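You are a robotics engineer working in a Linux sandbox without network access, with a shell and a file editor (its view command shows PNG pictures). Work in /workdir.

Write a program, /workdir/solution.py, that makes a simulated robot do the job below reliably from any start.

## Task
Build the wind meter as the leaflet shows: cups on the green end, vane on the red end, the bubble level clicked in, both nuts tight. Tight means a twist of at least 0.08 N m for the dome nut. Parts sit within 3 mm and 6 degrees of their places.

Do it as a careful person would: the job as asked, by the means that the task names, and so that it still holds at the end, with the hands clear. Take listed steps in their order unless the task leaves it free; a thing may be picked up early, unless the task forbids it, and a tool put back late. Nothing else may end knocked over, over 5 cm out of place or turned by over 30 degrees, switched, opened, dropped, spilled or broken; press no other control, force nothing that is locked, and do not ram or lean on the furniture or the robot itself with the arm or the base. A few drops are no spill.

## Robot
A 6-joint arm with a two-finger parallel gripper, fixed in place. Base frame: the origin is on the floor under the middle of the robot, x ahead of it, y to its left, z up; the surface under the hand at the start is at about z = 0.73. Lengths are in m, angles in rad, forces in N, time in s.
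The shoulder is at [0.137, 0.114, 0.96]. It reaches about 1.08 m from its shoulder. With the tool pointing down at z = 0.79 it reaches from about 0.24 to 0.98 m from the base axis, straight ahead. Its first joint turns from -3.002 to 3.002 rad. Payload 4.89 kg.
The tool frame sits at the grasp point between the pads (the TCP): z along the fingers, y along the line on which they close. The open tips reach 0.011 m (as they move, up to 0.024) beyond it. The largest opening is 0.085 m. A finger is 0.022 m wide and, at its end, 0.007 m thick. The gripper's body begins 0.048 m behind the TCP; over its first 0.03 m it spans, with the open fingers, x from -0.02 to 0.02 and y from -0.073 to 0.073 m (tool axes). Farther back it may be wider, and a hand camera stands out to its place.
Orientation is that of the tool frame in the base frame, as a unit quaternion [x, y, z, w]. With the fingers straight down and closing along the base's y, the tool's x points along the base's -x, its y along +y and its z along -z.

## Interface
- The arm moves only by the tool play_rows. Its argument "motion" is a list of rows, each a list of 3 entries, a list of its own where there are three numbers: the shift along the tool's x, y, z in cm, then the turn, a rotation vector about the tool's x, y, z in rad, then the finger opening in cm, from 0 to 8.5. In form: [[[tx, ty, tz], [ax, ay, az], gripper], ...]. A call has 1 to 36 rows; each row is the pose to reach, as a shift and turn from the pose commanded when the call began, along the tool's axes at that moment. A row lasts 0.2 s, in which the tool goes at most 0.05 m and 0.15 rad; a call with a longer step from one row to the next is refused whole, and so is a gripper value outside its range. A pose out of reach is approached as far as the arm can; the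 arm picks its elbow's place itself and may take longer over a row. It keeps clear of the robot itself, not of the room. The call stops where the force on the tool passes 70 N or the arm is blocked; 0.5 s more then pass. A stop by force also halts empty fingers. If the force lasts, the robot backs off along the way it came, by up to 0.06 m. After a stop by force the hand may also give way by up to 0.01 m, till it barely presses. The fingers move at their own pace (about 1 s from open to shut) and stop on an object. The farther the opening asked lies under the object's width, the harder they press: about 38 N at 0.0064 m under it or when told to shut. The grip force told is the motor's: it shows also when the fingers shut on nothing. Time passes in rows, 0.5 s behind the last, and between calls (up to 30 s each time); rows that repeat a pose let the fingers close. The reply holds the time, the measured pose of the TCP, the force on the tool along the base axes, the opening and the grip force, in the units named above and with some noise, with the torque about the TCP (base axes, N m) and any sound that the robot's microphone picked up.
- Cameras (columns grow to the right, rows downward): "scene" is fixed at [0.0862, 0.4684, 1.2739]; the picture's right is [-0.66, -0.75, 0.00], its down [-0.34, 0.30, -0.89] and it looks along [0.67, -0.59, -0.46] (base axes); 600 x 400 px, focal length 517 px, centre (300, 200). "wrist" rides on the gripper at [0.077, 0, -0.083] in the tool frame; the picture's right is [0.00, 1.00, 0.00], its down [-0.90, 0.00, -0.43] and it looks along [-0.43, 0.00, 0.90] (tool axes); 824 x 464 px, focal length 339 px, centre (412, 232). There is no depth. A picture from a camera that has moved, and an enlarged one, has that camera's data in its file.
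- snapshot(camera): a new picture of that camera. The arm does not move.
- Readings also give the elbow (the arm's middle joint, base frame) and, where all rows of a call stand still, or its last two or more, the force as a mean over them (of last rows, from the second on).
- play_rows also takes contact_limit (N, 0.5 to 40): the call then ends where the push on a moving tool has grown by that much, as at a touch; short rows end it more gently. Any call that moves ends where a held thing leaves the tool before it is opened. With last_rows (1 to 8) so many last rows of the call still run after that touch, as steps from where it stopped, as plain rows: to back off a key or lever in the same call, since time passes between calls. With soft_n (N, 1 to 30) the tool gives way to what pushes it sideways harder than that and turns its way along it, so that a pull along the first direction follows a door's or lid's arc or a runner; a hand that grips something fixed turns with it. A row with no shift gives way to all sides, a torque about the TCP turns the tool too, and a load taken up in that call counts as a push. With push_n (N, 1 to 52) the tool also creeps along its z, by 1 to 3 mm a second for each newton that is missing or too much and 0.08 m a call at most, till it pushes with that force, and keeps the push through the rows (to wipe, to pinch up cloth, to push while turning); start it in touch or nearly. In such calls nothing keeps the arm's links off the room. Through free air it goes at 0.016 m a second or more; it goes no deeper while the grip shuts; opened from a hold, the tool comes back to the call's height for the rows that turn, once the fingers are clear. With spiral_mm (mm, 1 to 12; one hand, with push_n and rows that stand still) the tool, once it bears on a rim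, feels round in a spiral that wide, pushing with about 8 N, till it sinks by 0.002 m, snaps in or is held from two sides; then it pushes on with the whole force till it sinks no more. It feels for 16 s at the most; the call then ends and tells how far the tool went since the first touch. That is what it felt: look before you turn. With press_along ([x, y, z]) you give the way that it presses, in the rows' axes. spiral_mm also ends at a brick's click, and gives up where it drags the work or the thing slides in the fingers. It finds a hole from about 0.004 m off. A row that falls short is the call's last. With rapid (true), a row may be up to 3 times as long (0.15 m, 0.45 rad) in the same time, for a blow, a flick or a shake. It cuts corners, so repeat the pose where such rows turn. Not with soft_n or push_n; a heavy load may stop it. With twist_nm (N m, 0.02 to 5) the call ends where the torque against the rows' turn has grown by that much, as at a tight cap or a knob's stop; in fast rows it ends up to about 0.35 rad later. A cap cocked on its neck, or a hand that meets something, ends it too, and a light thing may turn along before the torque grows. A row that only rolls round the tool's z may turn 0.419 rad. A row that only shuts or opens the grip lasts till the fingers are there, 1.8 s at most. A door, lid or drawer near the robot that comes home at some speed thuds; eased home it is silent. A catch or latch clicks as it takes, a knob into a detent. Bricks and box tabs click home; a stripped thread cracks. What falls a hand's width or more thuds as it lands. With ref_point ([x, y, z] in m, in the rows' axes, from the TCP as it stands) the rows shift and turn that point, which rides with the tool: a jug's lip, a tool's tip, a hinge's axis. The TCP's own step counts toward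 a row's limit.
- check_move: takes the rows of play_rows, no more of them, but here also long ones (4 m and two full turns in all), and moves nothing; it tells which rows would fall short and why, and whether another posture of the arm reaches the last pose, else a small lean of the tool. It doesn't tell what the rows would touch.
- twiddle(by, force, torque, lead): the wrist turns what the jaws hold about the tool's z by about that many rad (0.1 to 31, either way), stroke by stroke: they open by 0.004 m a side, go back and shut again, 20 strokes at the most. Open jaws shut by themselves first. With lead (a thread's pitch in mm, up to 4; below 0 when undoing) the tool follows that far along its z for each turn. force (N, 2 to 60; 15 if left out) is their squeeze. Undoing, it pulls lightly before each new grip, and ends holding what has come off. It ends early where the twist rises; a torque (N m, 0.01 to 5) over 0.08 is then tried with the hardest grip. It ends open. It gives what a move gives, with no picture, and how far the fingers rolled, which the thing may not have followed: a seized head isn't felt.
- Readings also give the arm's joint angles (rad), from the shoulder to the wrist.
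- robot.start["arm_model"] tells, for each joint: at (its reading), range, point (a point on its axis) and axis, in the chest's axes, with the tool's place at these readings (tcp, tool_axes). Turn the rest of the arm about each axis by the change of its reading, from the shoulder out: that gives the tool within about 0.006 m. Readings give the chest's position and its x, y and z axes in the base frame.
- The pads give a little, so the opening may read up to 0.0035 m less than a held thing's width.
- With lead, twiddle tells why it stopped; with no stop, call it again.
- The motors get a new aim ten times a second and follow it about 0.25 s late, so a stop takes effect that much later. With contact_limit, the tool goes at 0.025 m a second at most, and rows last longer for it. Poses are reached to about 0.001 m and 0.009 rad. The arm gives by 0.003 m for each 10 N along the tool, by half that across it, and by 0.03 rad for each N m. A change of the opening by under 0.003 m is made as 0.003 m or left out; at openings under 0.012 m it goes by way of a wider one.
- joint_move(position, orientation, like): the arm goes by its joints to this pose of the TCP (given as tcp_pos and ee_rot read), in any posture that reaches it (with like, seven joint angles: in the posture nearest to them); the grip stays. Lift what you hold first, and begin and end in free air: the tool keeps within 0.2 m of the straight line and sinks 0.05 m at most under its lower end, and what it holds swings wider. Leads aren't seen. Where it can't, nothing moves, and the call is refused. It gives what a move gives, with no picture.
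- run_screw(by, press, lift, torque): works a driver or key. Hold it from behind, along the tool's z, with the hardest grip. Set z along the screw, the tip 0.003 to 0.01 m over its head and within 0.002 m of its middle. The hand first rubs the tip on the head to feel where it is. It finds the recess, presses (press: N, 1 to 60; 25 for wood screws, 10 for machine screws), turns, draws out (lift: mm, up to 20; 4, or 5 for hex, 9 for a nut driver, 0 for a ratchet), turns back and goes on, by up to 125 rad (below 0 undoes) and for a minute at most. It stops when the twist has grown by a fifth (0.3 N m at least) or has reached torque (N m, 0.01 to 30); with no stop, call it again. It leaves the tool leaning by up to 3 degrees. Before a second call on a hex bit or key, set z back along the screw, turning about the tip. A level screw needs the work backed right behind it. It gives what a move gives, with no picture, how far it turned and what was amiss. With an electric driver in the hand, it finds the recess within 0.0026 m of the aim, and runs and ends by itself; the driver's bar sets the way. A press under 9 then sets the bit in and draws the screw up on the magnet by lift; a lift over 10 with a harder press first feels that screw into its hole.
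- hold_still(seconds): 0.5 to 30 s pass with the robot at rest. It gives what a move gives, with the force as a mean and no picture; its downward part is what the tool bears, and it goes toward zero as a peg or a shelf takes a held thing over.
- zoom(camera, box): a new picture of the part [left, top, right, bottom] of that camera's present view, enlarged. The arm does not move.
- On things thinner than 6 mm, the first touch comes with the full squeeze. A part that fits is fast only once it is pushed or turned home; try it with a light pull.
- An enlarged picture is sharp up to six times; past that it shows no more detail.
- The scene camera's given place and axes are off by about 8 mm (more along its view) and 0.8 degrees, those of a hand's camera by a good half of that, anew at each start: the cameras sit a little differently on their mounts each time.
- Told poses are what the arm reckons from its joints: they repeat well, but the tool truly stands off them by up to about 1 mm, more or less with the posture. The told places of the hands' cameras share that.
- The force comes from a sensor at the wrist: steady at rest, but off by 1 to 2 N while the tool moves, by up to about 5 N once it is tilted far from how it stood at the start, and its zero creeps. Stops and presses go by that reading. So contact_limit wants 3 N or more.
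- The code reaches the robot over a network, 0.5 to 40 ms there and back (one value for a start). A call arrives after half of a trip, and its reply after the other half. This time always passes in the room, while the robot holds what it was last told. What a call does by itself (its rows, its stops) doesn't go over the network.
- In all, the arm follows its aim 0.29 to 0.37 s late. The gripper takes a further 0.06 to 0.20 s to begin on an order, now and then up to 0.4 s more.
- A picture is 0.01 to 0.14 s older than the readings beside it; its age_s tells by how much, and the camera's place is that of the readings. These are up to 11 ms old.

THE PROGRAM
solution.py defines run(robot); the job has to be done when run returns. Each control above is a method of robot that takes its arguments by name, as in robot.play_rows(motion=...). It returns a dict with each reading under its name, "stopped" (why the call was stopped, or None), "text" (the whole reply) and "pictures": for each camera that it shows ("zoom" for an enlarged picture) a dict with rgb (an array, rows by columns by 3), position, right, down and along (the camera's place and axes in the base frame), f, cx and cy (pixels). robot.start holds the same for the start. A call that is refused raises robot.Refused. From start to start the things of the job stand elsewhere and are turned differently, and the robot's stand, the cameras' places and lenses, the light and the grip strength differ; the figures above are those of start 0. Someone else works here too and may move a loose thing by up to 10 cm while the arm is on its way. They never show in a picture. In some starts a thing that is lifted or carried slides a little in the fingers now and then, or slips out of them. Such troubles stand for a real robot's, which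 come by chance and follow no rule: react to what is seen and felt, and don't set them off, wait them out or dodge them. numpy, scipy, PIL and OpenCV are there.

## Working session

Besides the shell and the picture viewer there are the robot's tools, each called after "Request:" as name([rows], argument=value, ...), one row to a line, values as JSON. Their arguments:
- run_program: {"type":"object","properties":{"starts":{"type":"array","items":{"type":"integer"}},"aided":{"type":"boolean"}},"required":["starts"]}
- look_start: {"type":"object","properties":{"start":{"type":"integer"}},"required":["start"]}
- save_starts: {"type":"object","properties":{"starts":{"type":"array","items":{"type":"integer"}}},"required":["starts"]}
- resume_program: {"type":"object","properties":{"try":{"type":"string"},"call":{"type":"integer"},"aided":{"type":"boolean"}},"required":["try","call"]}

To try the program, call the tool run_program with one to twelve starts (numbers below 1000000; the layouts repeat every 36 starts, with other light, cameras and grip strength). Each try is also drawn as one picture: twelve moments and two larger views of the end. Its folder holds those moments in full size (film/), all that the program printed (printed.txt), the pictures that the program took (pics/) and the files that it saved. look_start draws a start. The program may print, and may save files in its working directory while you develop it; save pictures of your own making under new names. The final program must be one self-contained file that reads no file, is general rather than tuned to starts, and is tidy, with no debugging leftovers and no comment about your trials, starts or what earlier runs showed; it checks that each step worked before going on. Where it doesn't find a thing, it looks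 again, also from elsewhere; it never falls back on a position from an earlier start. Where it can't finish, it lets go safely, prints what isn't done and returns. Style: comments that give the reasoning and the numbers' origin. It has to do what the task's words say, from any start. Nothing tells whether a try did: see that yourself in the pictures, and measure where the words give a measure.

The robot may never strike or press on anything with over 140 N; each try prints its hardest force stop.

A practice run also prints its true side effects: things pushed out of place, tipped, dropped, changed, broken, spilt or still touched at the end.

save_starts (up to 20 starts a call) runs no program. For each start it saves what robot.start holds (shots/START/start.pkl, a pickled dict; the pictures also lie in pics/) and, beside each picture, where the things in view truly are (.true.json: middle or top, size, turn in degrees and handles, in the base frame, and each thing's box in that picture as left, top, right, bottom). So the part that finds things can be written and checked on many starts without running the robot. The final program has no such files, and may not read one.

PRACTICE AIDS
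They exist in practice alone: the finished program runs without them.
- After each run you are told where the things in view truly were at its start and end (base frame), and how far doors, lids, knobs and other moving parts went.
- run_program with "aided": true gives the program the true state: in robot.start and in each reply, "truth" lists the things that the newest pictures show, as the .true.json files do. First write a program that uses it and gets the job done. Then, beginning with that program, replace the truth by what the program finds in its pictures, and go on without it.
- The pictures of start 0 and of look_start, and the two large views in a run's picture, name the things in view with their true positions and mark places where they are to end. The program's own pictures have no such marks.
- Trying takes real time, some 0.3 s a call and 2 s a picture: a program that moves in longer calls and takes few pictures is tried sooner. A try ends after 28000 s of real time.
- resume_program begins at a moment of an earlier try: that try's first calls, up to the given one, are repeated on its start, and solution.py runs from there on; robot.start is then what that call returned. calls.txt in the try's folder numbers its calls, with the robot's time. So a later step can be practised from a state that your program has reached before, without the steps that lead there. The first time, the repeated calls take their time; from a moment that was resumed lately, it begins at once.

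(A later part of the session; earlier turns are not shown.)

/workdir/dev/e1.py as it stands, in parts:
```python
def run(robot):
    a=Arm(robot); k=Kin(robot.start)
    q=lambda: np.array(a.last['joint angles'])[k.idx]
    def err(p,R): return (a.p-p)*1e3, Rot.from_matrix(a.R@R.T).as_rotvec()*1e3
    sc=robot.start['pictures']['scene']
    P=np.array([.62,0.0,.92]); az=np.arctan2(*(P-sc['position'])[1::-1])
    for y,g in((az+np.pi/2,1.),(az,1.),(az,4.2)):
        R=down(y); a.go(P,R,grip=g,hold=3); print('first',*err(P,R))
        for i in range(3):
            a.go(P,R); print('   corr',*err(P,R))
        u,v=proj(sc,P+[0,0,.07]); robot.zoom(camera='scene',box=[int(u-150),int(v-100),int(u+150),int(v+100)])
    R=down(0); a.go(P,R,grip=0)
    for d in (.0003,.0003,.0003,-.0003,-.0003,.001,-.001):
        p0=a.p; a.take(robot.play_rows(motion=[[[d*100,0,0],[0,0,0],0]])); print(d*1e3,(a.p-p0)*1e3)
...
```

View /workdir/pics/m.png

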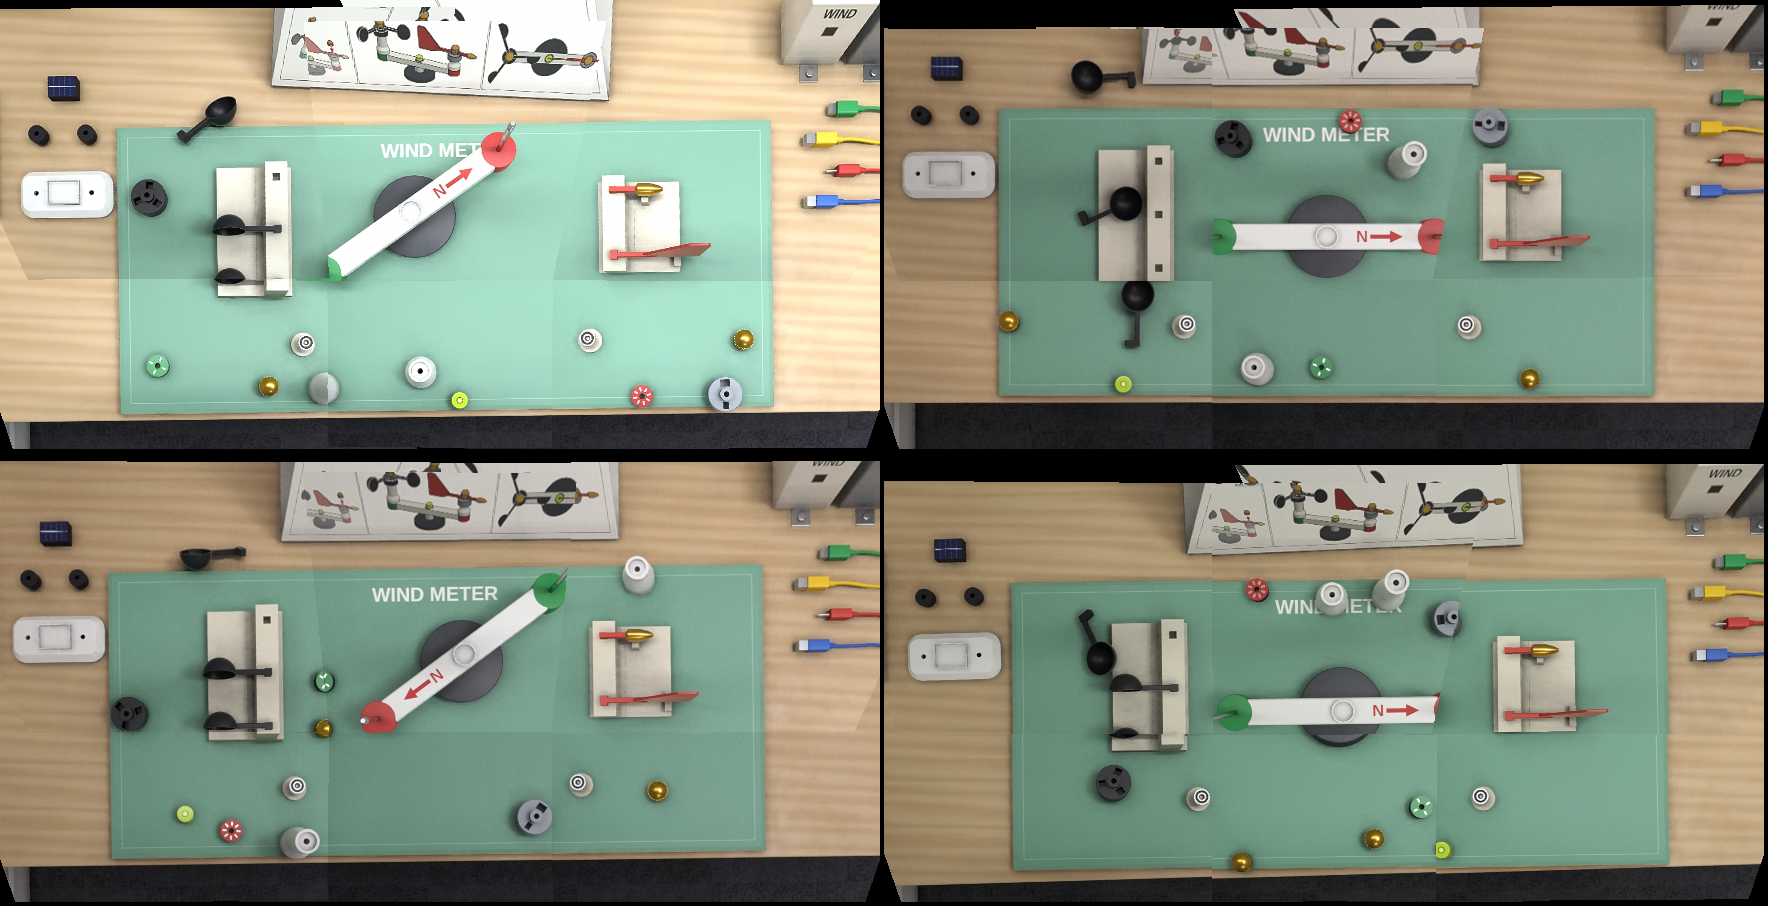

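```bash
cd /workdir/dev; cat > p1_geo.py <<'EOF'
import itertools

import cv2
import numpy as np
from scipy.optimize import least_squares
from scipy.spatial import cKDTree
from scipy.spatial.transform import Rotation

MM = 0.001
DEG = np.pi / 180
X, Y, Z = np.eye(3)
SAME = np.eye(4)


class Trouble(Exception):
    """A step did not work out; the text says how."""


# ----------------------------------------------------------------------------------------
# Poses (4 x 4 matrices)
# ----------------------------------------------------------------------------------------

def length(v):
    return np.linalg.norm(v, axis=-1)


def unit(v):
    return v / np.maximum(length(v), 1e-12)[..., None]


def wrap(angle, period=2 * np.pi):
    return (angle + period / 2) % period - period / 2


def pose(axes=np.eye(3), origin=(0, 0, 0)):
    result = np.eye(4)
    result[:3, :3], result[:3, 3] = axes, origin
    return result


def shift(vector):
    return pose(origin=vector)


def turn(vector):
    return pose(cv2.Rodrigues(np.asarray(vector, float))[0])


def turn_vector(place):
    return Rotation.from_matrix(place[:3, :3]).as_rotvec()


def inverse(place):
    return pose(place[:3, :3].T, -place[:3, 3] @ place[:3, :3])


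def apply(place, points):
    return np.asarray(points) @ place[:3, :3].T + place[:3, 3]


def heading(vector):
    return np.arctan2(vector[1], vector[0])


def level_way(angle):
    return np.array([np.cos(angle), np.sin(angle), 0])


def blend(first, last, share):
    """The pose that share of the way from first to last."""
    result = first @ turn(share * turn_vector(inverse(first) @ last))
    result[:3, 3] = first[:3, 3] + share * (last[:3, 3] - first[:3, 3])
    return result


def pointing_down(yaw, lean=0.0):
    """Fingers down and leaning toward yaw, with the camera on the side they lean away from."""
    return turn(yaw * Z) @ turn(-lean * Y) @ pose(np.diag([-1.0, 1, -1]))


# ----------------------------------------------------------------------------------------
# Shapes
# ----------------------------------------------------------------------------------------

def along_lines(starts, ends, spacing):
    """Evenly spread points on straight lines, with each line's direction."""
    starts, ends = np.asarray(starts, float), np.asarray(ends, float)
    counts = np.ceil(length(ends - starts) / spacing).astype(int)
    line = np.repeat(np.arange(len(counts)), counts)
    share = np.concatenate([(np.arange(n) + 0.5) / max(n, 1) for n in counts])
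    return starts[line] + share[:, None] * (ends - starts)[line], unit(ends - starts)[line]


def along_circle(radius, height, spacing):
    angle = np.linspace(0, 2 * np.pi, max(8, int(2 * np.pi * radius / spacing)), endpoint=False)
    cos, sin = np.cos(angle), np.sin(angle)
    return np.c_[radius * cos, radius * sin, height + 0 * cos], np.c_[-sin, cos, 0 * cos]


def joined(pairs):
    return tuple(np.concatenate(column) for column in zip(*pairs))


class Solid:
    """An outline (mm, anticlockwise) spun about z or, given a thickness, drawn out along y."""

    GRID = 0.1 * MM

    def __init__(self, outline, thickness=None, place=SAME, rings=(), squares=()):
        self.outline = np.array(outline, float) * MM
        self.half = thickness and thickness * MM / 2
        self.place = place
        sides = unit(np.roll(self.outline, -1, 0) - self.outline)
        sharp = (sides * np.roll(sides, 1, 0)).sum(1) < np.cos(25 * DEG)
        self.corners = self.outline[sharp]
        # Rings (radius, height) are printed on the solid; squares are the mouths of sockets.
        self.rings = [c for c in self.corners if c[0] > 0] + [np.array(r) * MM for r in rings]
        self.squares = squares
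        # The inside is kept as a bitmap, pared by 0.2 mm so that no edge hides itself.
        self.low = self.outline.min(0) - 5 * self.GRID
        cells = np.round((self.outline - self.low) / self.GRID).astype(np.int32)
        if not self.half:
            cells[self.outline[:, 0] == 0, 0] = 0
        bitmap = cv2.fillPoly(np.zeros(cells.max(0)[::-1] + 6, np.uint8), [cells], 1)
        self.bitmap = cv2.erode(bitmap, np.ones((5, 5))) > 0

    def holds(self, points):
        x, y, z = np.moveaxis(apply(inverse(self.place), points), -1, 0)
        across = x if self.half else np.hypot(x, y)
        rows, columns = self.bitmap.shape
        inside = self.bitmap[np.clip((z - self.low[1]) / self.GRID + 0.5, 0, rows - 1).astype(int),
                             np.clip((across - self.low[0]) / self.GRID + 0.5, 0, columns - 1).astype(int)]
        return inside & (np.abs(y) < self.half - 0.2 * MM) if self.half else inside

    def edges(self, eye, spacing):
        """Points and directions of all lines that may show in a picture taken from eye."""
        flat, way = along_lines(self.outline, np.roll(self.outline, -1, 0), spacing)
        if self.half:
            found = [(np.insert(flat, 1, y, 1), np.insert(way, 1, 0, 1)) for y in (-self.half, self.half)]
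            found.append(along_lines(*(np.insert(self.corners, 1, y, 1) for y in (-self.half, self.half)), spacing))
        else:
            found = [along_circle(*ring, spacing) for ring in self.rings]
            found += [along_lines(s, np.roll(s, -1, 0), spacing) for s in self.squares]
            found += self.horizons(apply(inverse(self.place), eye), flat, way)
        points, ways = joined(found)
        return apply(self.place, points), ways @ self.place[:3, :3].T

    @staticmethod
    def horizons(eye, flat, way):
        """Where the line of sight grazes the spun surface, left and right."""
        (radius, height), (outward, upward) = flat.T, (way[:, 1], -way[:, 0])
        cos = radius - upward * (eye[2] - height) / np.where(outward > 0.01, outward, 1e-9)
        cos /= max(np.hypot(eye[0], eye[1]), 1e-9)
        keep = (np.abs(cos) < 1) & (outward > 0.01)
        found = []
        for side in (-1, 1):
            angle = heading(eye) + side * np.arccos(cos[keep])
            spoke = np.c_[np.cos(angle), np.sin(angle), 0 * angle]
            points = spoke * radius[keep, None] + Z * height[keep, None]
            normals = spoke * outward[keep, None] + Z * upward[keep, None]
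            found.append((points, unit(np.cross(normals, eye - points))))
        return found

    def skin(self, spacing):
        """Points all over the surface."""
        flat = np.r_[self.outline, along_lines(self.outline, np.roll(self.outline, -1, 0), spacing)[0]]
        if self.half:
            cells = np.argwhere(self.bitmap[::round(spacing / self.GRID), ::round(spacing / self.GRID)])
            face = self.low + cells[:, ::-1] * spacing
            layers = np.linspace(-self.half, self.half, int(2 * self.half / spacing) + 2)
            found = [np.insert(flat, 1, y, 1) for y in layers] + [np.insert(face, 1, y, 1) for y in layers[[0, -1]]]
        else:
            found = [along_circle(*ring, spacing)[0] for ring in flat]
        points = apply(self.place, np.concatenate(found))
        return points[np.unique(np.round(points * 2 / spacing), axis=0, return_index=True)[1]]


class Shape:
    """A rigid thing made of solids."""

    def __init__(self, name, *solids, spacing=3 * MM):
        self.name, self.solids = name, solids
        self.skin = np.concatenate([solid.skin(spacing) for solid in solids])
        self.low, self.high = self.skin.min(0), self.skin.max(0)
        self.middle = (self.low + self.high) / 2
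        self.size = length(self.high - self.low)

    def holds(self, points):
        return np.any([solid.holds(points) for solid in self.solids], 0)

    def edges(self, eye, spacing):
        """The edges that the shape does not hide from eye itself."""
        points, ways = joined([solid.edges(eye, spacing) for solid in self.solids])
        steps = np.r_[0, np.geomspace(0.3 * MM, 8 * MM, 14), np.arange(9 * MM, min(self.size, 0.1), 1.2 * MM)]
        hidden = self.holds(points[:, None] + steps[:, None] * unit(eye - points)[:, None]).any(1)
        return points[~hidden], ways[~hidden]


def block(x_from, x_to, z_from, z_to, thickness, place=SAME):
    return Solid([(x_from, z_from), (x_to, z_from), (x_to, z_to), (x_from, z_to)], thickness, place)


def drum(radius, z_from, z_to, place=SAME):
    return Solid([(0, z_from), (radius, z_from), (radius, z_to), (0, z_to)], place=place)


def arc(radius, z_middle, from_degrees, to_degrees):
    angles = np.linspace(from_degrees, to_degrees, 31) * DEG
    return list(zip(np.round(radius * np.cos(angles), 6), z_middle + radius * np.sin(angles)))


EOF
cat > p2_kit.py <<'EOF'
# ----------------------------------------------------------------------------------------
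# The kit. Sizes are in mm, measured in enlarged pictures of the hand camera. A round part
# has its origin in the middle of its underside. A part with a peg has it where peg and stem
# cross, with x along the stem and the peg down.
# ----------------------------------------------------------------------------------------

BORE = 3.3                  # radius of every bore; the shafts have 3.0
SOCKET_RADIUS = 13.4 * MM   # from a hub's axis to the middle of a socket
HUB_FACE = 16 * MM          # the face with the sockets
HUB_HEIGHT = 22 * MM
STEM_HALF = 3 * MM          # stems are 6 mm square and rest on the hub's face
PEG_DEPTH = 11 * MM         # how far a peg goes into its socket
BOWL = np.array([56, 3, 0]) * MM   # middle of a cup's rim
HALF_SPAN = 115 * MM        # from the middle of the cross arm to a shaft
BEAM_TOP = 50 * MM
THREAD_PITCH = 1 * MM       # M6


def sensor(name):
    return Shape(name, Solid([(BORE, 0), (13.5, 0), (13.5, 8.5), (BORE, 8.5)], rings=[(13.5, 6.9)]))


def housing(name, top):
    return Shape(name, Solid([(15, 0), (19, 0), (19, 13), (13.5, 21), (13.5, top - 0.8), (12.7, top),
                              (10.3, top), (9.8, top - 0.6), (9.8, top - 3), (BORE, top - 3),
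                              (BORE, 12), (15, 12)]))


def hub(name, sockets):
    """Each socket is given by its direction in degrees and its width."""
    mouths = [apply(turn(angle * DEG * Z) @ shift([SOCKET_RADIUS, 0, HUB_FACE]),
                    np.array([(-1, -1, 0), (1, -1, 0), (1, 1, 0), (-1, 1, 0)]) * (8.6, width, 0) * MM / 2)
              for angle, width in sockets]
    return Shape(name, Solid([(BORE, 0), (21, 0), (21, 15.4), (20.4, 16), (7.5, 16), (7.5, 22), (BORE, 22)],
                             squares=mouths))


def peg(width):
    return Solid([(-2.8, -14), (2.8, -14), (4, -12.8), (4, 3), (-4, 3), (-4, -12.8)], width)


def shaft(top, place=SAME):
    return Solid([(0, top - 25), (3, top - 25), (3, top - 2), (1.9, top), (0, top)], place=place)


LEVEL = Shape("bubble level", Solid([(0, 0), (10, 0), (10, 11.3), (9.3, 12), (0, 12)], rings=[(3.6, 12), (2.3, 12)]))
SPEED_SENSOR = sensor("speed sensor")
DIRECTION_SENSOR = sensor("direction sensor")
TALL_HOUSING = housing("tall housing", 50)
SHORT_HOUSING = housing("short housing", 28)
SEAL_RINGS = [(7.85, 6), (5.05, 6)]
BEARING = Shape("ball bearing", Solid([(BORE, 0), (9.5, 0), (9.5, 6), (BORE, 6)], rings=SEAL_RINGS))
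CUP_HUB = hub("cup hub", [(0, 8.6), (120, 8.6), (240, 8.6)])
VANE_HUB = hub("vane hub", [(0, 6.6), (180, 11.6)])
NUT = Shape("dome nut", Solid([(3, 0), (12, 0), (12, 10.7)] + arc(13.2, 4.8, 29, 90) + [(0, 12), (3, 12)]))
CUP = Shape("wind cup", peg(8), block(4, 37, -3, 3, 6),
            Solid(arc(20, 0, -90, 0) + arc(18.7, 0, 0, -90), place=shift(BOWL) @ turn(-90 * DEG * X)))
TAIL = Shape("vane tail", peg(11), block(4, 50, -3, 3, 6),
             Solid([(35, -3), (60, -11.3), (98, -11.3), (100, -10.3), (100.7, -8.5), (104.3, 46.5), (103.5, 49),
                    (101, 50.3), (83.5, 50.3), (81.5, 49.5), (35, 3)], 2))
POINTER = Shape("vane pointer", peg(6), block(4, 26, -3, 3, 6),
                Solid([(0, 26), (4.5, 26), (7, 29.3), (7, 42), (4.5, 51.5), (1.5, 57.7), (0, 57.7)],
                      place=turn(90 * DEG * Y)))

# The cross arm has its origin under the middle of its foot and x toward the red end.
GREEN, RED = shift(-HALF_SPAN * X), shift(HALF_SPAN * X)
SEAT = Solid([(10.3, 50), (12.2, 50), (12.2, 53.5), (10.3, 53.5)])
CROSS_ARM = Shape("cross arm", drum(50, 0, 13), drum(12, 13, 34), block(-100, 100, 34, 50, 30), SEAT,
                  drum(19, 30, 50, GREEN), drum(3, 50, 110.2, GREEN), shaft(135.2, GREEN),
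                  drum(19, 30, 50, RED), drum(3, 50, 88.2, RED), shaft(113.2, RED))
SHAFT_TIP = Shape("shaft", shaft(0))
LEVEL_SEAT = Shape("seat of the level", SEAT)

# What holds the parts at the start. A rack has its origin on the mat under a socket of its
# rail, with x the way the stems point.
BEARING_STAND = Shape("bearing stand", drum(14.5, 0, 3.5), drum(5.5, 3.5, 11))
CUP_RACK = Shape("cup rack", block(-21, 70, 0, 5, 156), block(-13, 13, 5, 23, 156))
VANE_RACK = Shape("vane rack", block(-21, 78, 0, 5, 110), block(-13, 13, 5, 23, 110))


# ----------------------------------------------------------------------------------------
# The hand, as boxes in the tool frame
# ----------------------------------------------------------------------------------------

PAD_HALF = 11 * MM


def tip_reach(opening):
    """How far the tips stand beyond the TCP. They swing on 57 mm links, from 24 mm to 11 mm."""
    return 11 * MM + 57 * MM * (np.sqrt(1 - (opening / 2 / (57 * MM) - 0.103) ** 2) - 0.767)


def hand_boxes(opening):
    """Lower and upper corners: pad, pad holder, knuckle and links of each finger, then the rest."""
    side, tip = opening / 2 / MM, tip_reach(opening) / MM
    finger = [((-11, side, tip - 38), (11, side + 7, tip)),
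              ((-8, side + 7, tip - 38), (8, side + 14, tip - 3)),
              ((-14, side, tip - 58), (14, side + 32, tip - 36)),
              ((-20, min(side, 12 + side / 3), -48), (20, min(side + 48, 73), tip - 50))]
    mirrored = [((a[0], -b[1], a[2]), (b[0], -a[1], b[2])) for a, b in finger]
    rest = [((-20, -73, -95), (20, 73, -48)), ((-40, -42, -190), (40, 42, -92)),
            ((-56, -20, -128), (-30, 20, -78)), ((38, -16, -128), (100, 16, -80)),
            ((-65, -65, -305), (65, 65, -180))]
    return np.array(finger + mirrored + rest).transpose(1, 0, 2) * MM


EOF
cat > p3_see.py <<'EOF'
# ----------------------------------------------------------------------------------------
# Pictures, and fitting shapes to their edges
# ----------------------------------------------------------------------------------------

FAINT = 5.0     # a step in shade of this size counts as half an edge; the grain stays under it


def told_camera(picture):
    axes = np.array([picture["right"], picture["down"], picture["along"]]).T
    return pose(Rotation.from_matrix(axes).as_matrix(), picture["position"])


class View:
    """A picture with the camera's pose and, for the hand camera, the hand's."""

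    def __init__(self, picture, correction=SAME, mount=None, opening=0.0):
        self.rgb = np.asarray(picture["rgb"])
        self.told = told_camera(picture)
        self.camera = self.told @ correction
        self.hand = None if mount is None else self.told @ inverse(mount)
        self.opening = opening
        self.focal = picture["f"]
        self.centre = np.array([picture["cx"], picture["cy"]]) - 0.5
        self.size = np.array(self.rgb.shape[1::-1])
        # The square root spreads the dark shades, where the black parts have their edges.
        self.shades = cv2.GaussianBlur(16 * np.sqrt(self.rgb.astype(np.float32) + 6), (0, 0), 0.8)

    @property
    def eye(self):
        return self.camera[:3, 3]

    def project(self, points):
        local = apply(inverse(self.camera), points)
        return self.centre + self.focal * local[..., :2] / np.maximum(local[..., 2:], 1e-3)

    def on_plane(self, pixels, height):
        slopes = (np.asarray(pixels, float) - self.centre) / self.focal
        rays = np.concatenate([slopes, np.ones_like(slopes[..., :1])], -1) @ self.camera[:3, :3].T
        return self.eye + rays * (height - self.eye[2]) / np.minimum(rays[..., 2:], -1e-6)

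    def pixel_size(self, point):
        return length(point - self.eye) / self.focal

    def shows(self, points):
        """Which points lie in the frame and not behind the hand."""
        pixels = self.project(points)
        shown = ((pixels > 4) & (pixels < self.size - 5)).all(-1)
        if self.hand is not None:
            low, high = hand_boxes(self.opening)[:, :9]
            eye, ends = apply(inverse(self.hand), self.eye), apply(inverse(self.hand), points)
            ray = (ends - eye)[..., None, :] + 1e-9
            first, second = (low - 0.5 * MM - eye) / ray, (high + 0.5 * MM - eye) / ray
            enters, leaves = np.minimum(first, second).max(-1), np.maximum(first, second).min(-1)
            shown &= ~((enters < leaves) & (enters < 1) & (leaves > 0)).any(-1)
        return shown

    def outline(self, shape, place, most=500):
        """The edges of a shape that this view shows, in the shape's frame."""
        spacing = max(5 * self.pixel_size(place[:3, 3]), shape.size / 120)
        points, ways = shape.edges(apply(inverse(place), self.eye), spacing)
        keep = np.flatnonzero(self.shows(apply(place, points)))
        keep = keep[np.linspace(0, len(keep) - 1, min(most, len(keep))).astype(int)]
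        return points[keep], ways[keep]

    def steps_across(self, points, ways, reach):
        """Look reach pixels to both sides of each point; gives where the shade steps, and how much."""
        pixels = self.project(points)
        along = unit(self.project(points + 0.1 * MM * ways) - pixels)
        normal = np.c_[along[:, 1], -along[:, 0]]
        offsets = np.arange(-reach - 2, reach + 3.0)
        grid = (pixels[:, None, None] + offsets[:, None, None] * normal[:, None, None]
                + np.linspace(-3, 3, 5)[:, None] * along[:, None, None])
        shades = cv2.remap(self.shades, grid.reshape(len(points), -1, 2).astype(np.float32), None,
                           cv2.INTER_LINEAR, borderMode=cv2.BORDER_REPLICATE)
        shades = shades.reshape(len(points), len(offsets), 5, 3).mean(2)
        step = length(shades[:, 2:] - shades[:, :-2]) / np.sqrt(3)
        before, here, after = step[:, :-2], step[:, 1:-1], step[:, 2:]
        peak = (here >= before) & (here > after)
        vertex = 0.5 * (before - after) / np.minimum(before - 2 * here + after, -1e-6)
        return pixels, normal, offsets[2:-2] + peak * vertex, peak * here

    def edge_maps(self, shrink):
        """For eight directions, how much each spot of the shrunk picture looks like such an edge."""
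        small = cv2.resize(self.shades, None, fx=1 / shrink, fy=1 / shrink, interpolation=cv2.INTER_AREA)
        right, down = (cv2.Sobel(small, cv2.CV_32F, *d) / 4 for d in ((1, 0), (0, 1)))
        steps = np.array([length(down * np.cos(a) - right * np.sin(a)) / np.sqrt(3)
                          for a in np.arange(8) * np.pi / 8], np.float32)
        steps = np.maximum(steps - np.roll(steps, 4, 0), 0)
        return np.pad(steps / (steps + 3 * FAINT), ((0, 0), (1, 1), (1, 1)))


def rate_places(views, shape, places, grain, like=None):
    """How well the shape's edges lie on edges at each of many places, which are grain apart."""
    like = places[len(places) // 2] if like is None else like
    places = np.asarray(places)
    total = np.zeros(len(places))
    for view in views:
        points, ways = view.outline(shape, like, most=160)
        if len(points) < 8:
            continue
        shrink = max(1.0, grain / view.pixel_size(like[:3, 3]))
        maps = view.edge_maps(shrink)
        for first in range(0, len(places), 2000):
            some = places[first:first + 2000]
            pixels, ahead = (view.project(p @ some[:, :3, :3].transpose(0, 2, 1) + some[:, None, :3, 3])
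                             for p in (points, points + 0.1 * MM * ways))
            way = np.arctan2(*np.moveaxis(ahead - pixels, -1, 0)[::-1])
            cell = np.clip((pixels + 0.5) / shrink + 1, 0, np.array(maps.shape[:0:-1]) - 1).astype(int)
            found = maps[np.round(way * 8 / np.pi).astype(int) % 8, cell[..., 1], cell[..., 0]]
            total[first:first + 2000] += found.mean(1) / len(views)
    return total


def spread(place, *ranges):
    """All places made by moving along (or, with an angle, about) the given axes of a place.

    Each range is (move, axis, reach, step), move being shift or turn.
    """
    places = place[None]
    for move, axis, reach, step in ranges:
        count = round(reach / step)
        moves = np.array([move(axis * step * k) for k in range(-count, count + 1)])
        places = (places[:, None] @ moves[None]).reshape(-1, 4, 4)
    return places


def fit(views, shape, place, slack, reach=1.2 * MM, expected=None):
    """Pull a shape's edges onto the edges in the views; gives its place and the share that met one.

    slack is the spread of the place about the expected one: three shifts and three turns in
    the shape's frame. Each edge point is drawn to all steps of shade near it, the nearer and
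    stronger the more, and "near" narrows from round to round.
    """
    expected = place if expected is None else expected
    stiffness = np.diag(1 / np.square(slack))
    met = 0.0
    for near in (reach, reach / 2.5, reach / 5):
        seen = []
        for view in views:
            points, ways = view.outline(shape, place)
            if len(points) >= 8:
                pixel = view.pixel_size(place[:3, 3])
                pixels = int(np.clip(near / pixel, 3, 30))
                seen.append((view, points, pixel, pixels)
                            + view.steps_across(apply(place, points), ways @ place[:3, :3].T, pixels))
        if not seen:
            return place, 0.0
        for narrowing in np.geomspace(2, 5, 5):
            away = inverse(expected) @ place
            matrix, pull, shares = stiffness.copy(), -stiffness @ np.r_[away[:3, 3], turn_vector(away)], []
            for view, points, pixel, pixels, start, normal, offset, step in seen:
                world = apply(place, points)
                now = view.project(world)
                miss = offset - ((now - start) * normal).sum(1)[:, None]
                strength = step ** 2 / (step ** 2 + FAINT ** 2)
                draw = strength * np.sqrt(step / FAINT) * np.exp(-0.5 * (miss / max(0.7, pixels / narrowing)) ** 2)
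                drawn = draw.sum(1)
                slope = np.stack([((view.project(world + 0.01 * MM * axis) - now) * normal).sum(1)
                                  for axis in place[:3, :3].T], 1) / (0.01 * MM)
                slope = np.c_[slope, np.cross(points, slope)]
                # Errors of neighbouring points are alike, so a view counts as 30 readings,
                # each good to half a pixel or, where that is finer, to the model's 0.1 mm.
                weight = drawn / (drawn + 0.2) * 30 / len(points) / max(0.5, 0.1 * MM / pixel) ** 2
                matrix += (slope.T * weight) @ slope
                pull += (slope.T * weight) @ ((draw * miss).sum(1) / (drawn + 1e-9))
                shares.append((strength * (np.abs(miss) < max(1.0, 0.25 * MM / pixel))).max(1))
            change = np.linalg.solve(matrix, pull)
            place = place @ shift(change[:3]) @ turn(change[3:])
            met = np.concatenate(shares).mean()
    return place, met


def slack(shifts, turns):
    """A spread for fit, from mm and degrees."""
    return np.r_[np.broadcast_to(shifts, 3) * MM, np.broadcast_to(turns, 3) * DEG]


EOF
cat > tl.py <<'EOF'
import glob,json,pickle,time,sys,os
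from PIL import Image
for f in sorted(glob.glob('/workdir/dev/p[0-9]*.py')): exec(compile(open(f).read(),f,'exec'))
np.set_printoptions(precision=4, suppress=True, linewidth=200)
def load(f):
    d=json.load(open(f[:-4]+'.json')); d={k:(np.array(v) if isinstance(v,list) else v) for k,v in d.items()}
    d['rgb']=np.array(Image.open(f).convert('RGB')); return d
COR0=shift(np.array([-2.9213,-0.7908,-0.7435])*MM)@turn(np.array([-13.6588,3.9999,10.2507])*MM)
def zooms(run): return sorted(glob.glob(f'/workdir/runs/{run}/pics/*zoom.png'))
def draw(v,items,crop=True,size=400,gamma=.7):
    im=(255*(v.rgb/255.)**gamma).astype(np.uint8).copy(); allp=[]
    for sh,T in items:
        uv=v.project(apply(T,v.outline(sh,T,900)[0])); allp.append(uv)
    uv=np.concatenate(allp)
    if len(uv)==0: return np.zeros((size,size,3),np.uint8)
    lo,hi=uv.min(0),uv.max(0); c=(lo+hi)/2; h=(hi-lo).max()/2*1.12+5; k=size/2/h
    M=np.array([[-k,0,size/2+k*c[0]],[0,-k,size/2+k*c[1]]]); im=cv2.warpAffine(im,M,(size,size),flags=cv2.INTER_CUBIC)
    for p in uv@M[:,:2].T+M[:,2]:
        x,y=np.round(p).astype(int)
        if 0<=x<size-1 and 0<=y<size-1: im[y:y+1+(size>380),x:x+1+(size>380)]=(255,0,255)
    return im
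def sheet(rows,f='/workdir/pics/m.png'):
    R=[np.hstack([np.pad(i,((0,max(j.shape[0] for j in r)-i.shape[0]),(0,4),(0,0))) for i in r]) for r in rows]
    Image.fromarray(np.vstack([np.pad(r,((0,4),(0,max(j.shape[1] for j in R)-r.shape[1]),(0,0))) for r in R])).save(f)
def grid(tiles,n,f='/workdir/pics/m.png'): sheet([tiles[i:i+n] for i in range(0,len(tiles),n)],f)
def show(T): return np.r_[T[:3,3]*1e3,Rotation.from_matrix(T[:3,:3]).as_euler('ZYX',degrees=True)].round(2)
EOF
cat > t5.py <<'EOF'
import time;t0=time.time()
exec(open('/workdir/dev/tl.py').read()); print(time.time()-t0)
U=[View(load(f),COR0) for f in zooms('005_start0')]; V=[View(load(f),COR0) for f in zooms('006_start0')]
tiles=[]
def go(vs,sh,T,yaw=0,sl=slack(2,(1,1,10)),k=(-1,)):
    t0=time.time()
    P=spread(T,(shift,X,4*MM,.7*MM),(shift,Y,4*MM,.7*MM),*([(turn,Z,yaw*DEG,3*DEG)] if yaw else []))
    T=P[rate_places(vs,sh,P,.7*MM).argmax()]; T,m=fit(vs,sh,T,sl); print(sh.name,show(T),round(m,2),round(time.time()-t0,2))
    for i in k: tiles.append(draw(vs[i],[(sh,T)]))
    return T
at=lambda x,y,z=.738,a=0: shift([x,y,z])@turn(a*DEG*Z)
go(U[2:4],TALL_HOUSING,at(.61,.115)); go(U[8:10],SHORT_HOUSING,at(.603,-.113)); go(U[4:6],CUP_HUB,at(.861,-.017,a=176),9); go(U[10:12],VANE_HUB,at(.672,-.397,a=-54),9)
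go(U[12:14],BEARING,at(.653,.055,.749)); go(U[14:16],NUT,at(.579,-.266)); go(U[18:20],LEVEL_SEAT,at(.768,-.125))
go(V[0:5],CUP,at(.7315,.09,.764,90),sl=slack(2,5),k=(1,3))
go(V[9:12],TAIL,at(.756,-.34,.764,-90),sl=slack(2,5),k=(1,)); go(V[12:14],POINTER,at(.831,-.34,.764,-90),sl=slack(2,5))
T=go(V[14:],CROSS_ARM,at(.768,-.125,a=-90),k=())
tiles.append(draw(V[9],[(VANE_RACK,at(.7935,-.34,a=-90))]))
sheet([tiles[:4],tiles[4:8],tiles[8:],[draw(V[14],[(CROSS_ARM,T)],size=1000)[230:770],draw(V[2],[(CUP_RACK,at(.793,.09,a=90))],size=540)]])
EOF
python3 t5.py
```

```text
0.6035668849945068
tall housing [609.64 114.93 737.97  -0.06  -0.01   0.02] 0.63 0.09
short housing [ 602.75 -113.15  737.76   -0.59   -0.16    0.13] 0.62 0.08
cup hub [860.63 -17.05 737.2  176.05  -0.02  -0.02] 0.74 0.13
vane hub [ 671.7  -397.14  737.28  -53.62   -0.27   -0.06] 0.78 0.11
ball bearing [652.53  54.92 748.33  -1.52   0.36   0.44] 0.85 0.04
dome nut [ 578.81 -266.26  737.55   -2.17   -1.13   -0.1 ] 0.84 0.04
seat of the level [ 769.02 -124.49  739.12   13.99   -1.91    0.47] 0.16 0.05
wind cup [731.23  90.08 764.64  89.9    0.36   3.89] 0.56 0.25
vane tail [ 754.99 -340.04  764.31  -89.86   -0.23   -0.09] 0.63 0.16
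vane pointer [ 829.66 -340.11  765.06  -90.16   -0.25    1.83] 0.6 0.08
cross arm [ 766.81 -125.13  739.03  -89.93   -0.01   -0.25] 0.49 0.2
```

View /workdir/pics/m.png

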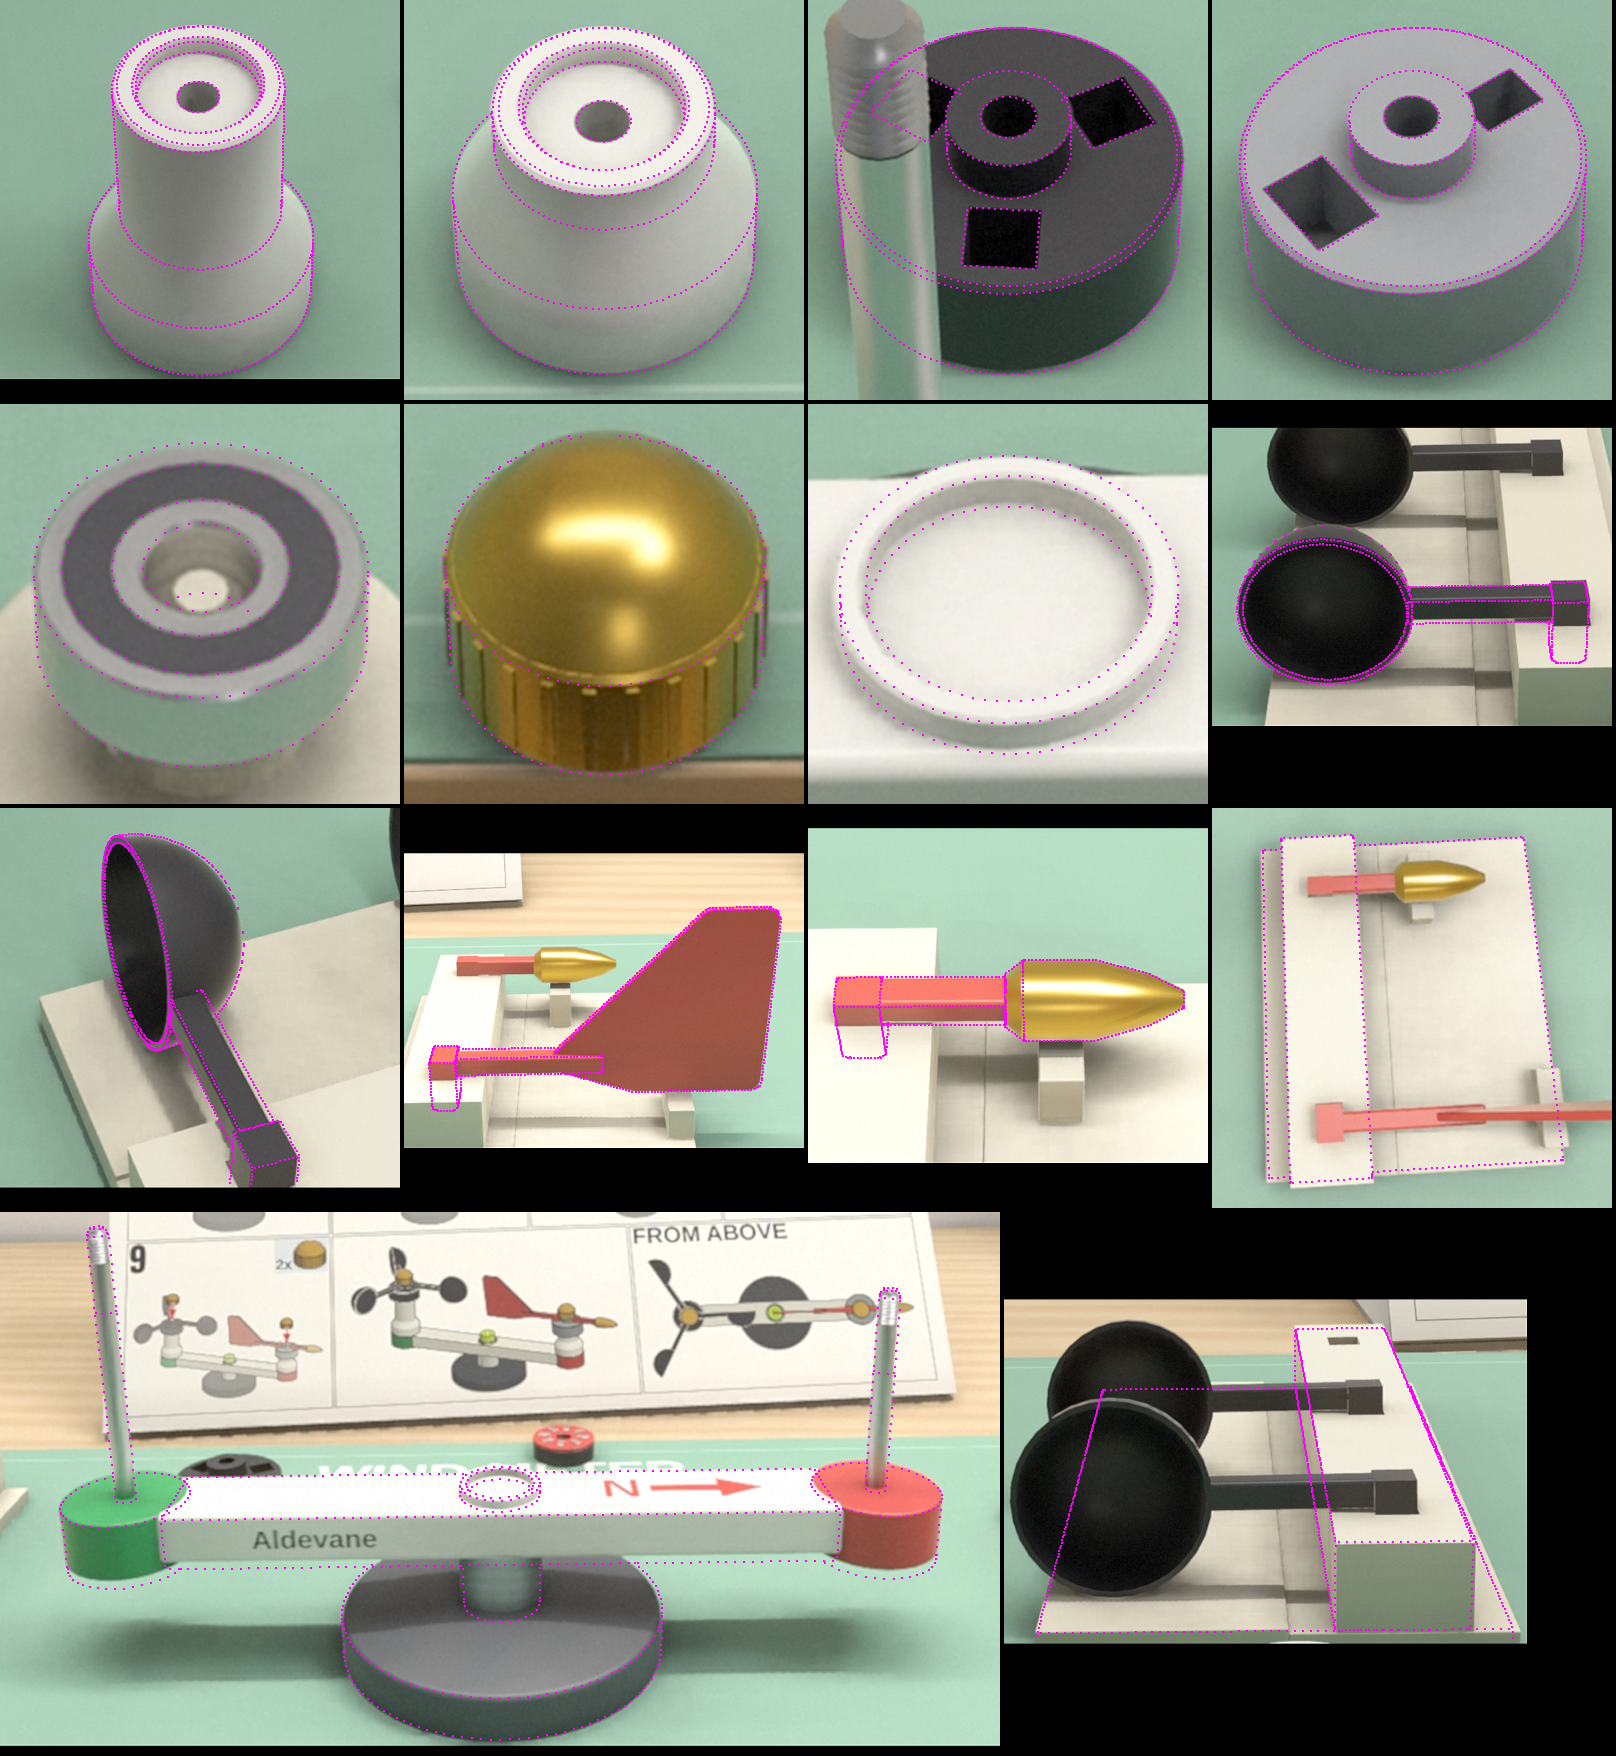

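```bash
cd /workdir/dev; cat >> tl.py <<'EOF'
def sharp(vs,sh,T,sig=.2*MM):
    s=[]
    for v in vs:
        P,W=v.outline(sh,T,700)
        if len(P)<8: continue
        px=v.pixel_size(T[:3,3]); _,_,off,st=v.steps_across(apply(T,P),W@T[:3,:3].T,8)
        s.append((st**2/(st**2+FAINT**2)*np.exp(-.5*(off/max(.8,sig/px))**2)).max(1).mean())
    return np.mean(s)
def tune(make,dims,sets,sl,steps=(.5,.25,.12)):
    dims=dict(dims); Ts=[T for vs,T in sets]
    def ev(d,refit):
        sh=make(**d); tot=0; out=[]
        for (vs,_),T in zip(sets,Ts):
            if refit: T,_=fit(vs,sh,T,sl,reach=.6*MM)
            out.append(T); tot+=sharp(vs,sh,T)
        return tot/len(sets),out
    for st in steps:
        best,Ts=ev(dims,True)
        for k in dims:
            for sg in (1,-1):
                while True:
                    d=dict(dims);d[k]+=sg*st; s,t=ev(d,REFIT)
                    if s>best+1e-4: best,dims,Ts=s,d,t
                    else: break
    print(make(**dims).name,round(best,3),{k:round(v,2) for k,v in dims.items()},[show(T) for T in Ts][:2]); return dims,Ts
REFIT=True
at=lambda x,y,z=.738,a=0: shift([x,y,z])@turn(a*DEG*Z)
EOF
cat > t5.py <<'EOF'
exec(open('/workdir/dev/tl.py').read())
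U=[View(load(f),COR0) for f in zooms('005_start0')]; V=[View(load(f),COR0) for f in zooms('006_start0')]; W=[View(load(f),COR0) for f in zooms('009_start0')[3:]]; B=[View(load(f),COR0) for f in zooms('008_start0')[:14]]
tune(lambda r,c,c2,h,a,b,bo:Shape('bearing',Solid([(bo,0),(r-c,0),(r,c),(r,h-c),(r-c2,h),(bo,h)],rings=[(a,h),(b,h)])),dict(r=9.5,c=.4,c2=.4,h=6,a=7.85,b=5.05,bo=3.3),[(B[5:14:2],at(.6526,.0548,.7488))],slack(1,.1),(.15,.07))
tune(lambda r,h,r2,top:Shape('nut',Solid([(3,0),(r,0),(r,h)]+[(r2*np.cos(a),h+(top-h)*np.sin(a)) for a in np.linspace(0,np.pi/2,31)[:-1]]+[(0,top),(0,12),(3,12)])),dict(r=12,h=10.7,r2=11.6,top=18),[(U[14:16],at(.5788,-.2663))],slack(1,.1))
REFIT=False
def arm(foot,fh,col,b0,bw,cap0,capr,g,r,si,so,sh,top):
    return Shape("cross arm", drum(foot, 0, fh), drum(col, fh, b0), block(-100, 100, b0, top, bw), Solid([(si,top),(so,top),(so,sh),(si,sh)]),
                  drum(capr, cap0, 50, GREEN), drum(3, 50, g-25, GREEN), shaft(g, GREEN), drum(capr, cap0, 50, RED), drum(3, 50, r-25, RED), shaft(r, RED),spacing=8*MM)
d,Ts=tune(arm,dict(foot=50,fh=13,col=12,b0=36,bw=28,cap0=32,capr=19,g=135.2,r=113.2,si=10.3,so=12.1,sh=53,top=50),[(W+V[14:]+U[18:20],at(.7677,-.125,a=-90))],slack(1,(.05,.05,1)),(.5,.5,.25,.12))
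sheet([[draw(v,[(arm(**d),Ts[0])],size=560) for v in (W[0],W[2],U[19])]])
REFIT=True
def cup(px,pw,pb,top,sh,sw,bx,by,r,ri):
    return Shape("wind cup", Solid([(-px+1.2, -pb), (px-1.2, -pb), (px, -pb+1.2), (px, top), (-px, top), (-px, -pb+1.2)], pw), block(px, 37, -sh, sh, sw),
            Solid(arc(r, 0, -90, 0) + arc(ri, 0, 0, -90), place=shift(np.array([bx,by,0])*MM) @ turn(-90 * DEG * X)),spacing=8*MM)
d0=dict(px=4,pw=8,pb=14,top=3,sh=3,sw=6,bx=56,by=3,r=20,ri=18.7); sh=cup(**d0)
T=at(.874,.259,.742,168)@turn(-15*DEG*Y)@turn(90*DEG*X)
P=spread(T,(shift,X,6*MM,1.5*MM),(shift,Y,4.5*MM,1.5*MM),(shift,Z,6*MM,1.5*MM),(turn,Z,6*DEG,3*DEG),(turn,Y,6*DEG,3*DEG)); T=P[rate_places(V[5:9],sh,P,1.5*MM).argmax()]; T,m=fit(V[5:9],sh,T,slack(5,10),2*MM); print(show(T),m)
tune(cup,d0,[(V[5:9],T),(V[0:5:2],at(.7312,.0901,.7646,90)@turn(4*DEG*X))],slack(2,5),(.25,.12))
EOF
time python3 t5.py
```

```text
bearing 0.748 {'r': 9.43, 'c': 0.25, 'c2': 0.62, 'h': 6.22, 'a': 7.92, 'b': 5.05, 'bo': 3.45} [array([652.73,  54.75, 748.5 ,   0.  ,  -0.1 ,  -0.04])]
nut 0.815 {'r': 12, 'h': 9.95, 'r2': 11.98, 'top': 14.13} [array([ 578.61, -266.14,  737.95,    0.  ,   -0.02,    0.48])]
cross arm 0.584 {'foot': 49.5, 'fh': 12.75, 'col': 12.87, 'b0': 36.25, 'bw': 28.12, 'cap0': 33.25, 'capr': 19.25, 'g': 135.32, 'r': 113.2, 'si': 10.8, 'so': 12.35, 'sh': 53.62, 'top': 50} [array([ 767.67, -125.17,  738.52,  -90.03,   -0.  ,    0.23])]
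[874.51 258.71 742.09 167.56 -12.43  90.06] 0.7148655897041387
wind cup 0.686 {'px': 4.13, 'pw': 8, 'pb': 14.51, 'top': 3.13, 'sh': 2.63, 'sw': 5.62, 'bx': 56, 'by': 3, 'r': 19.88, 'ri': 18.7} [array([874.49, 258.54, 742.21, 167.4 , -12.31,  90.09]), array([731.28,  90.2 , 765.  ,  89.89,   0.73,   4.05])]
real	0m59.779s
user	0m59.202s
sys	0m0.527s
```

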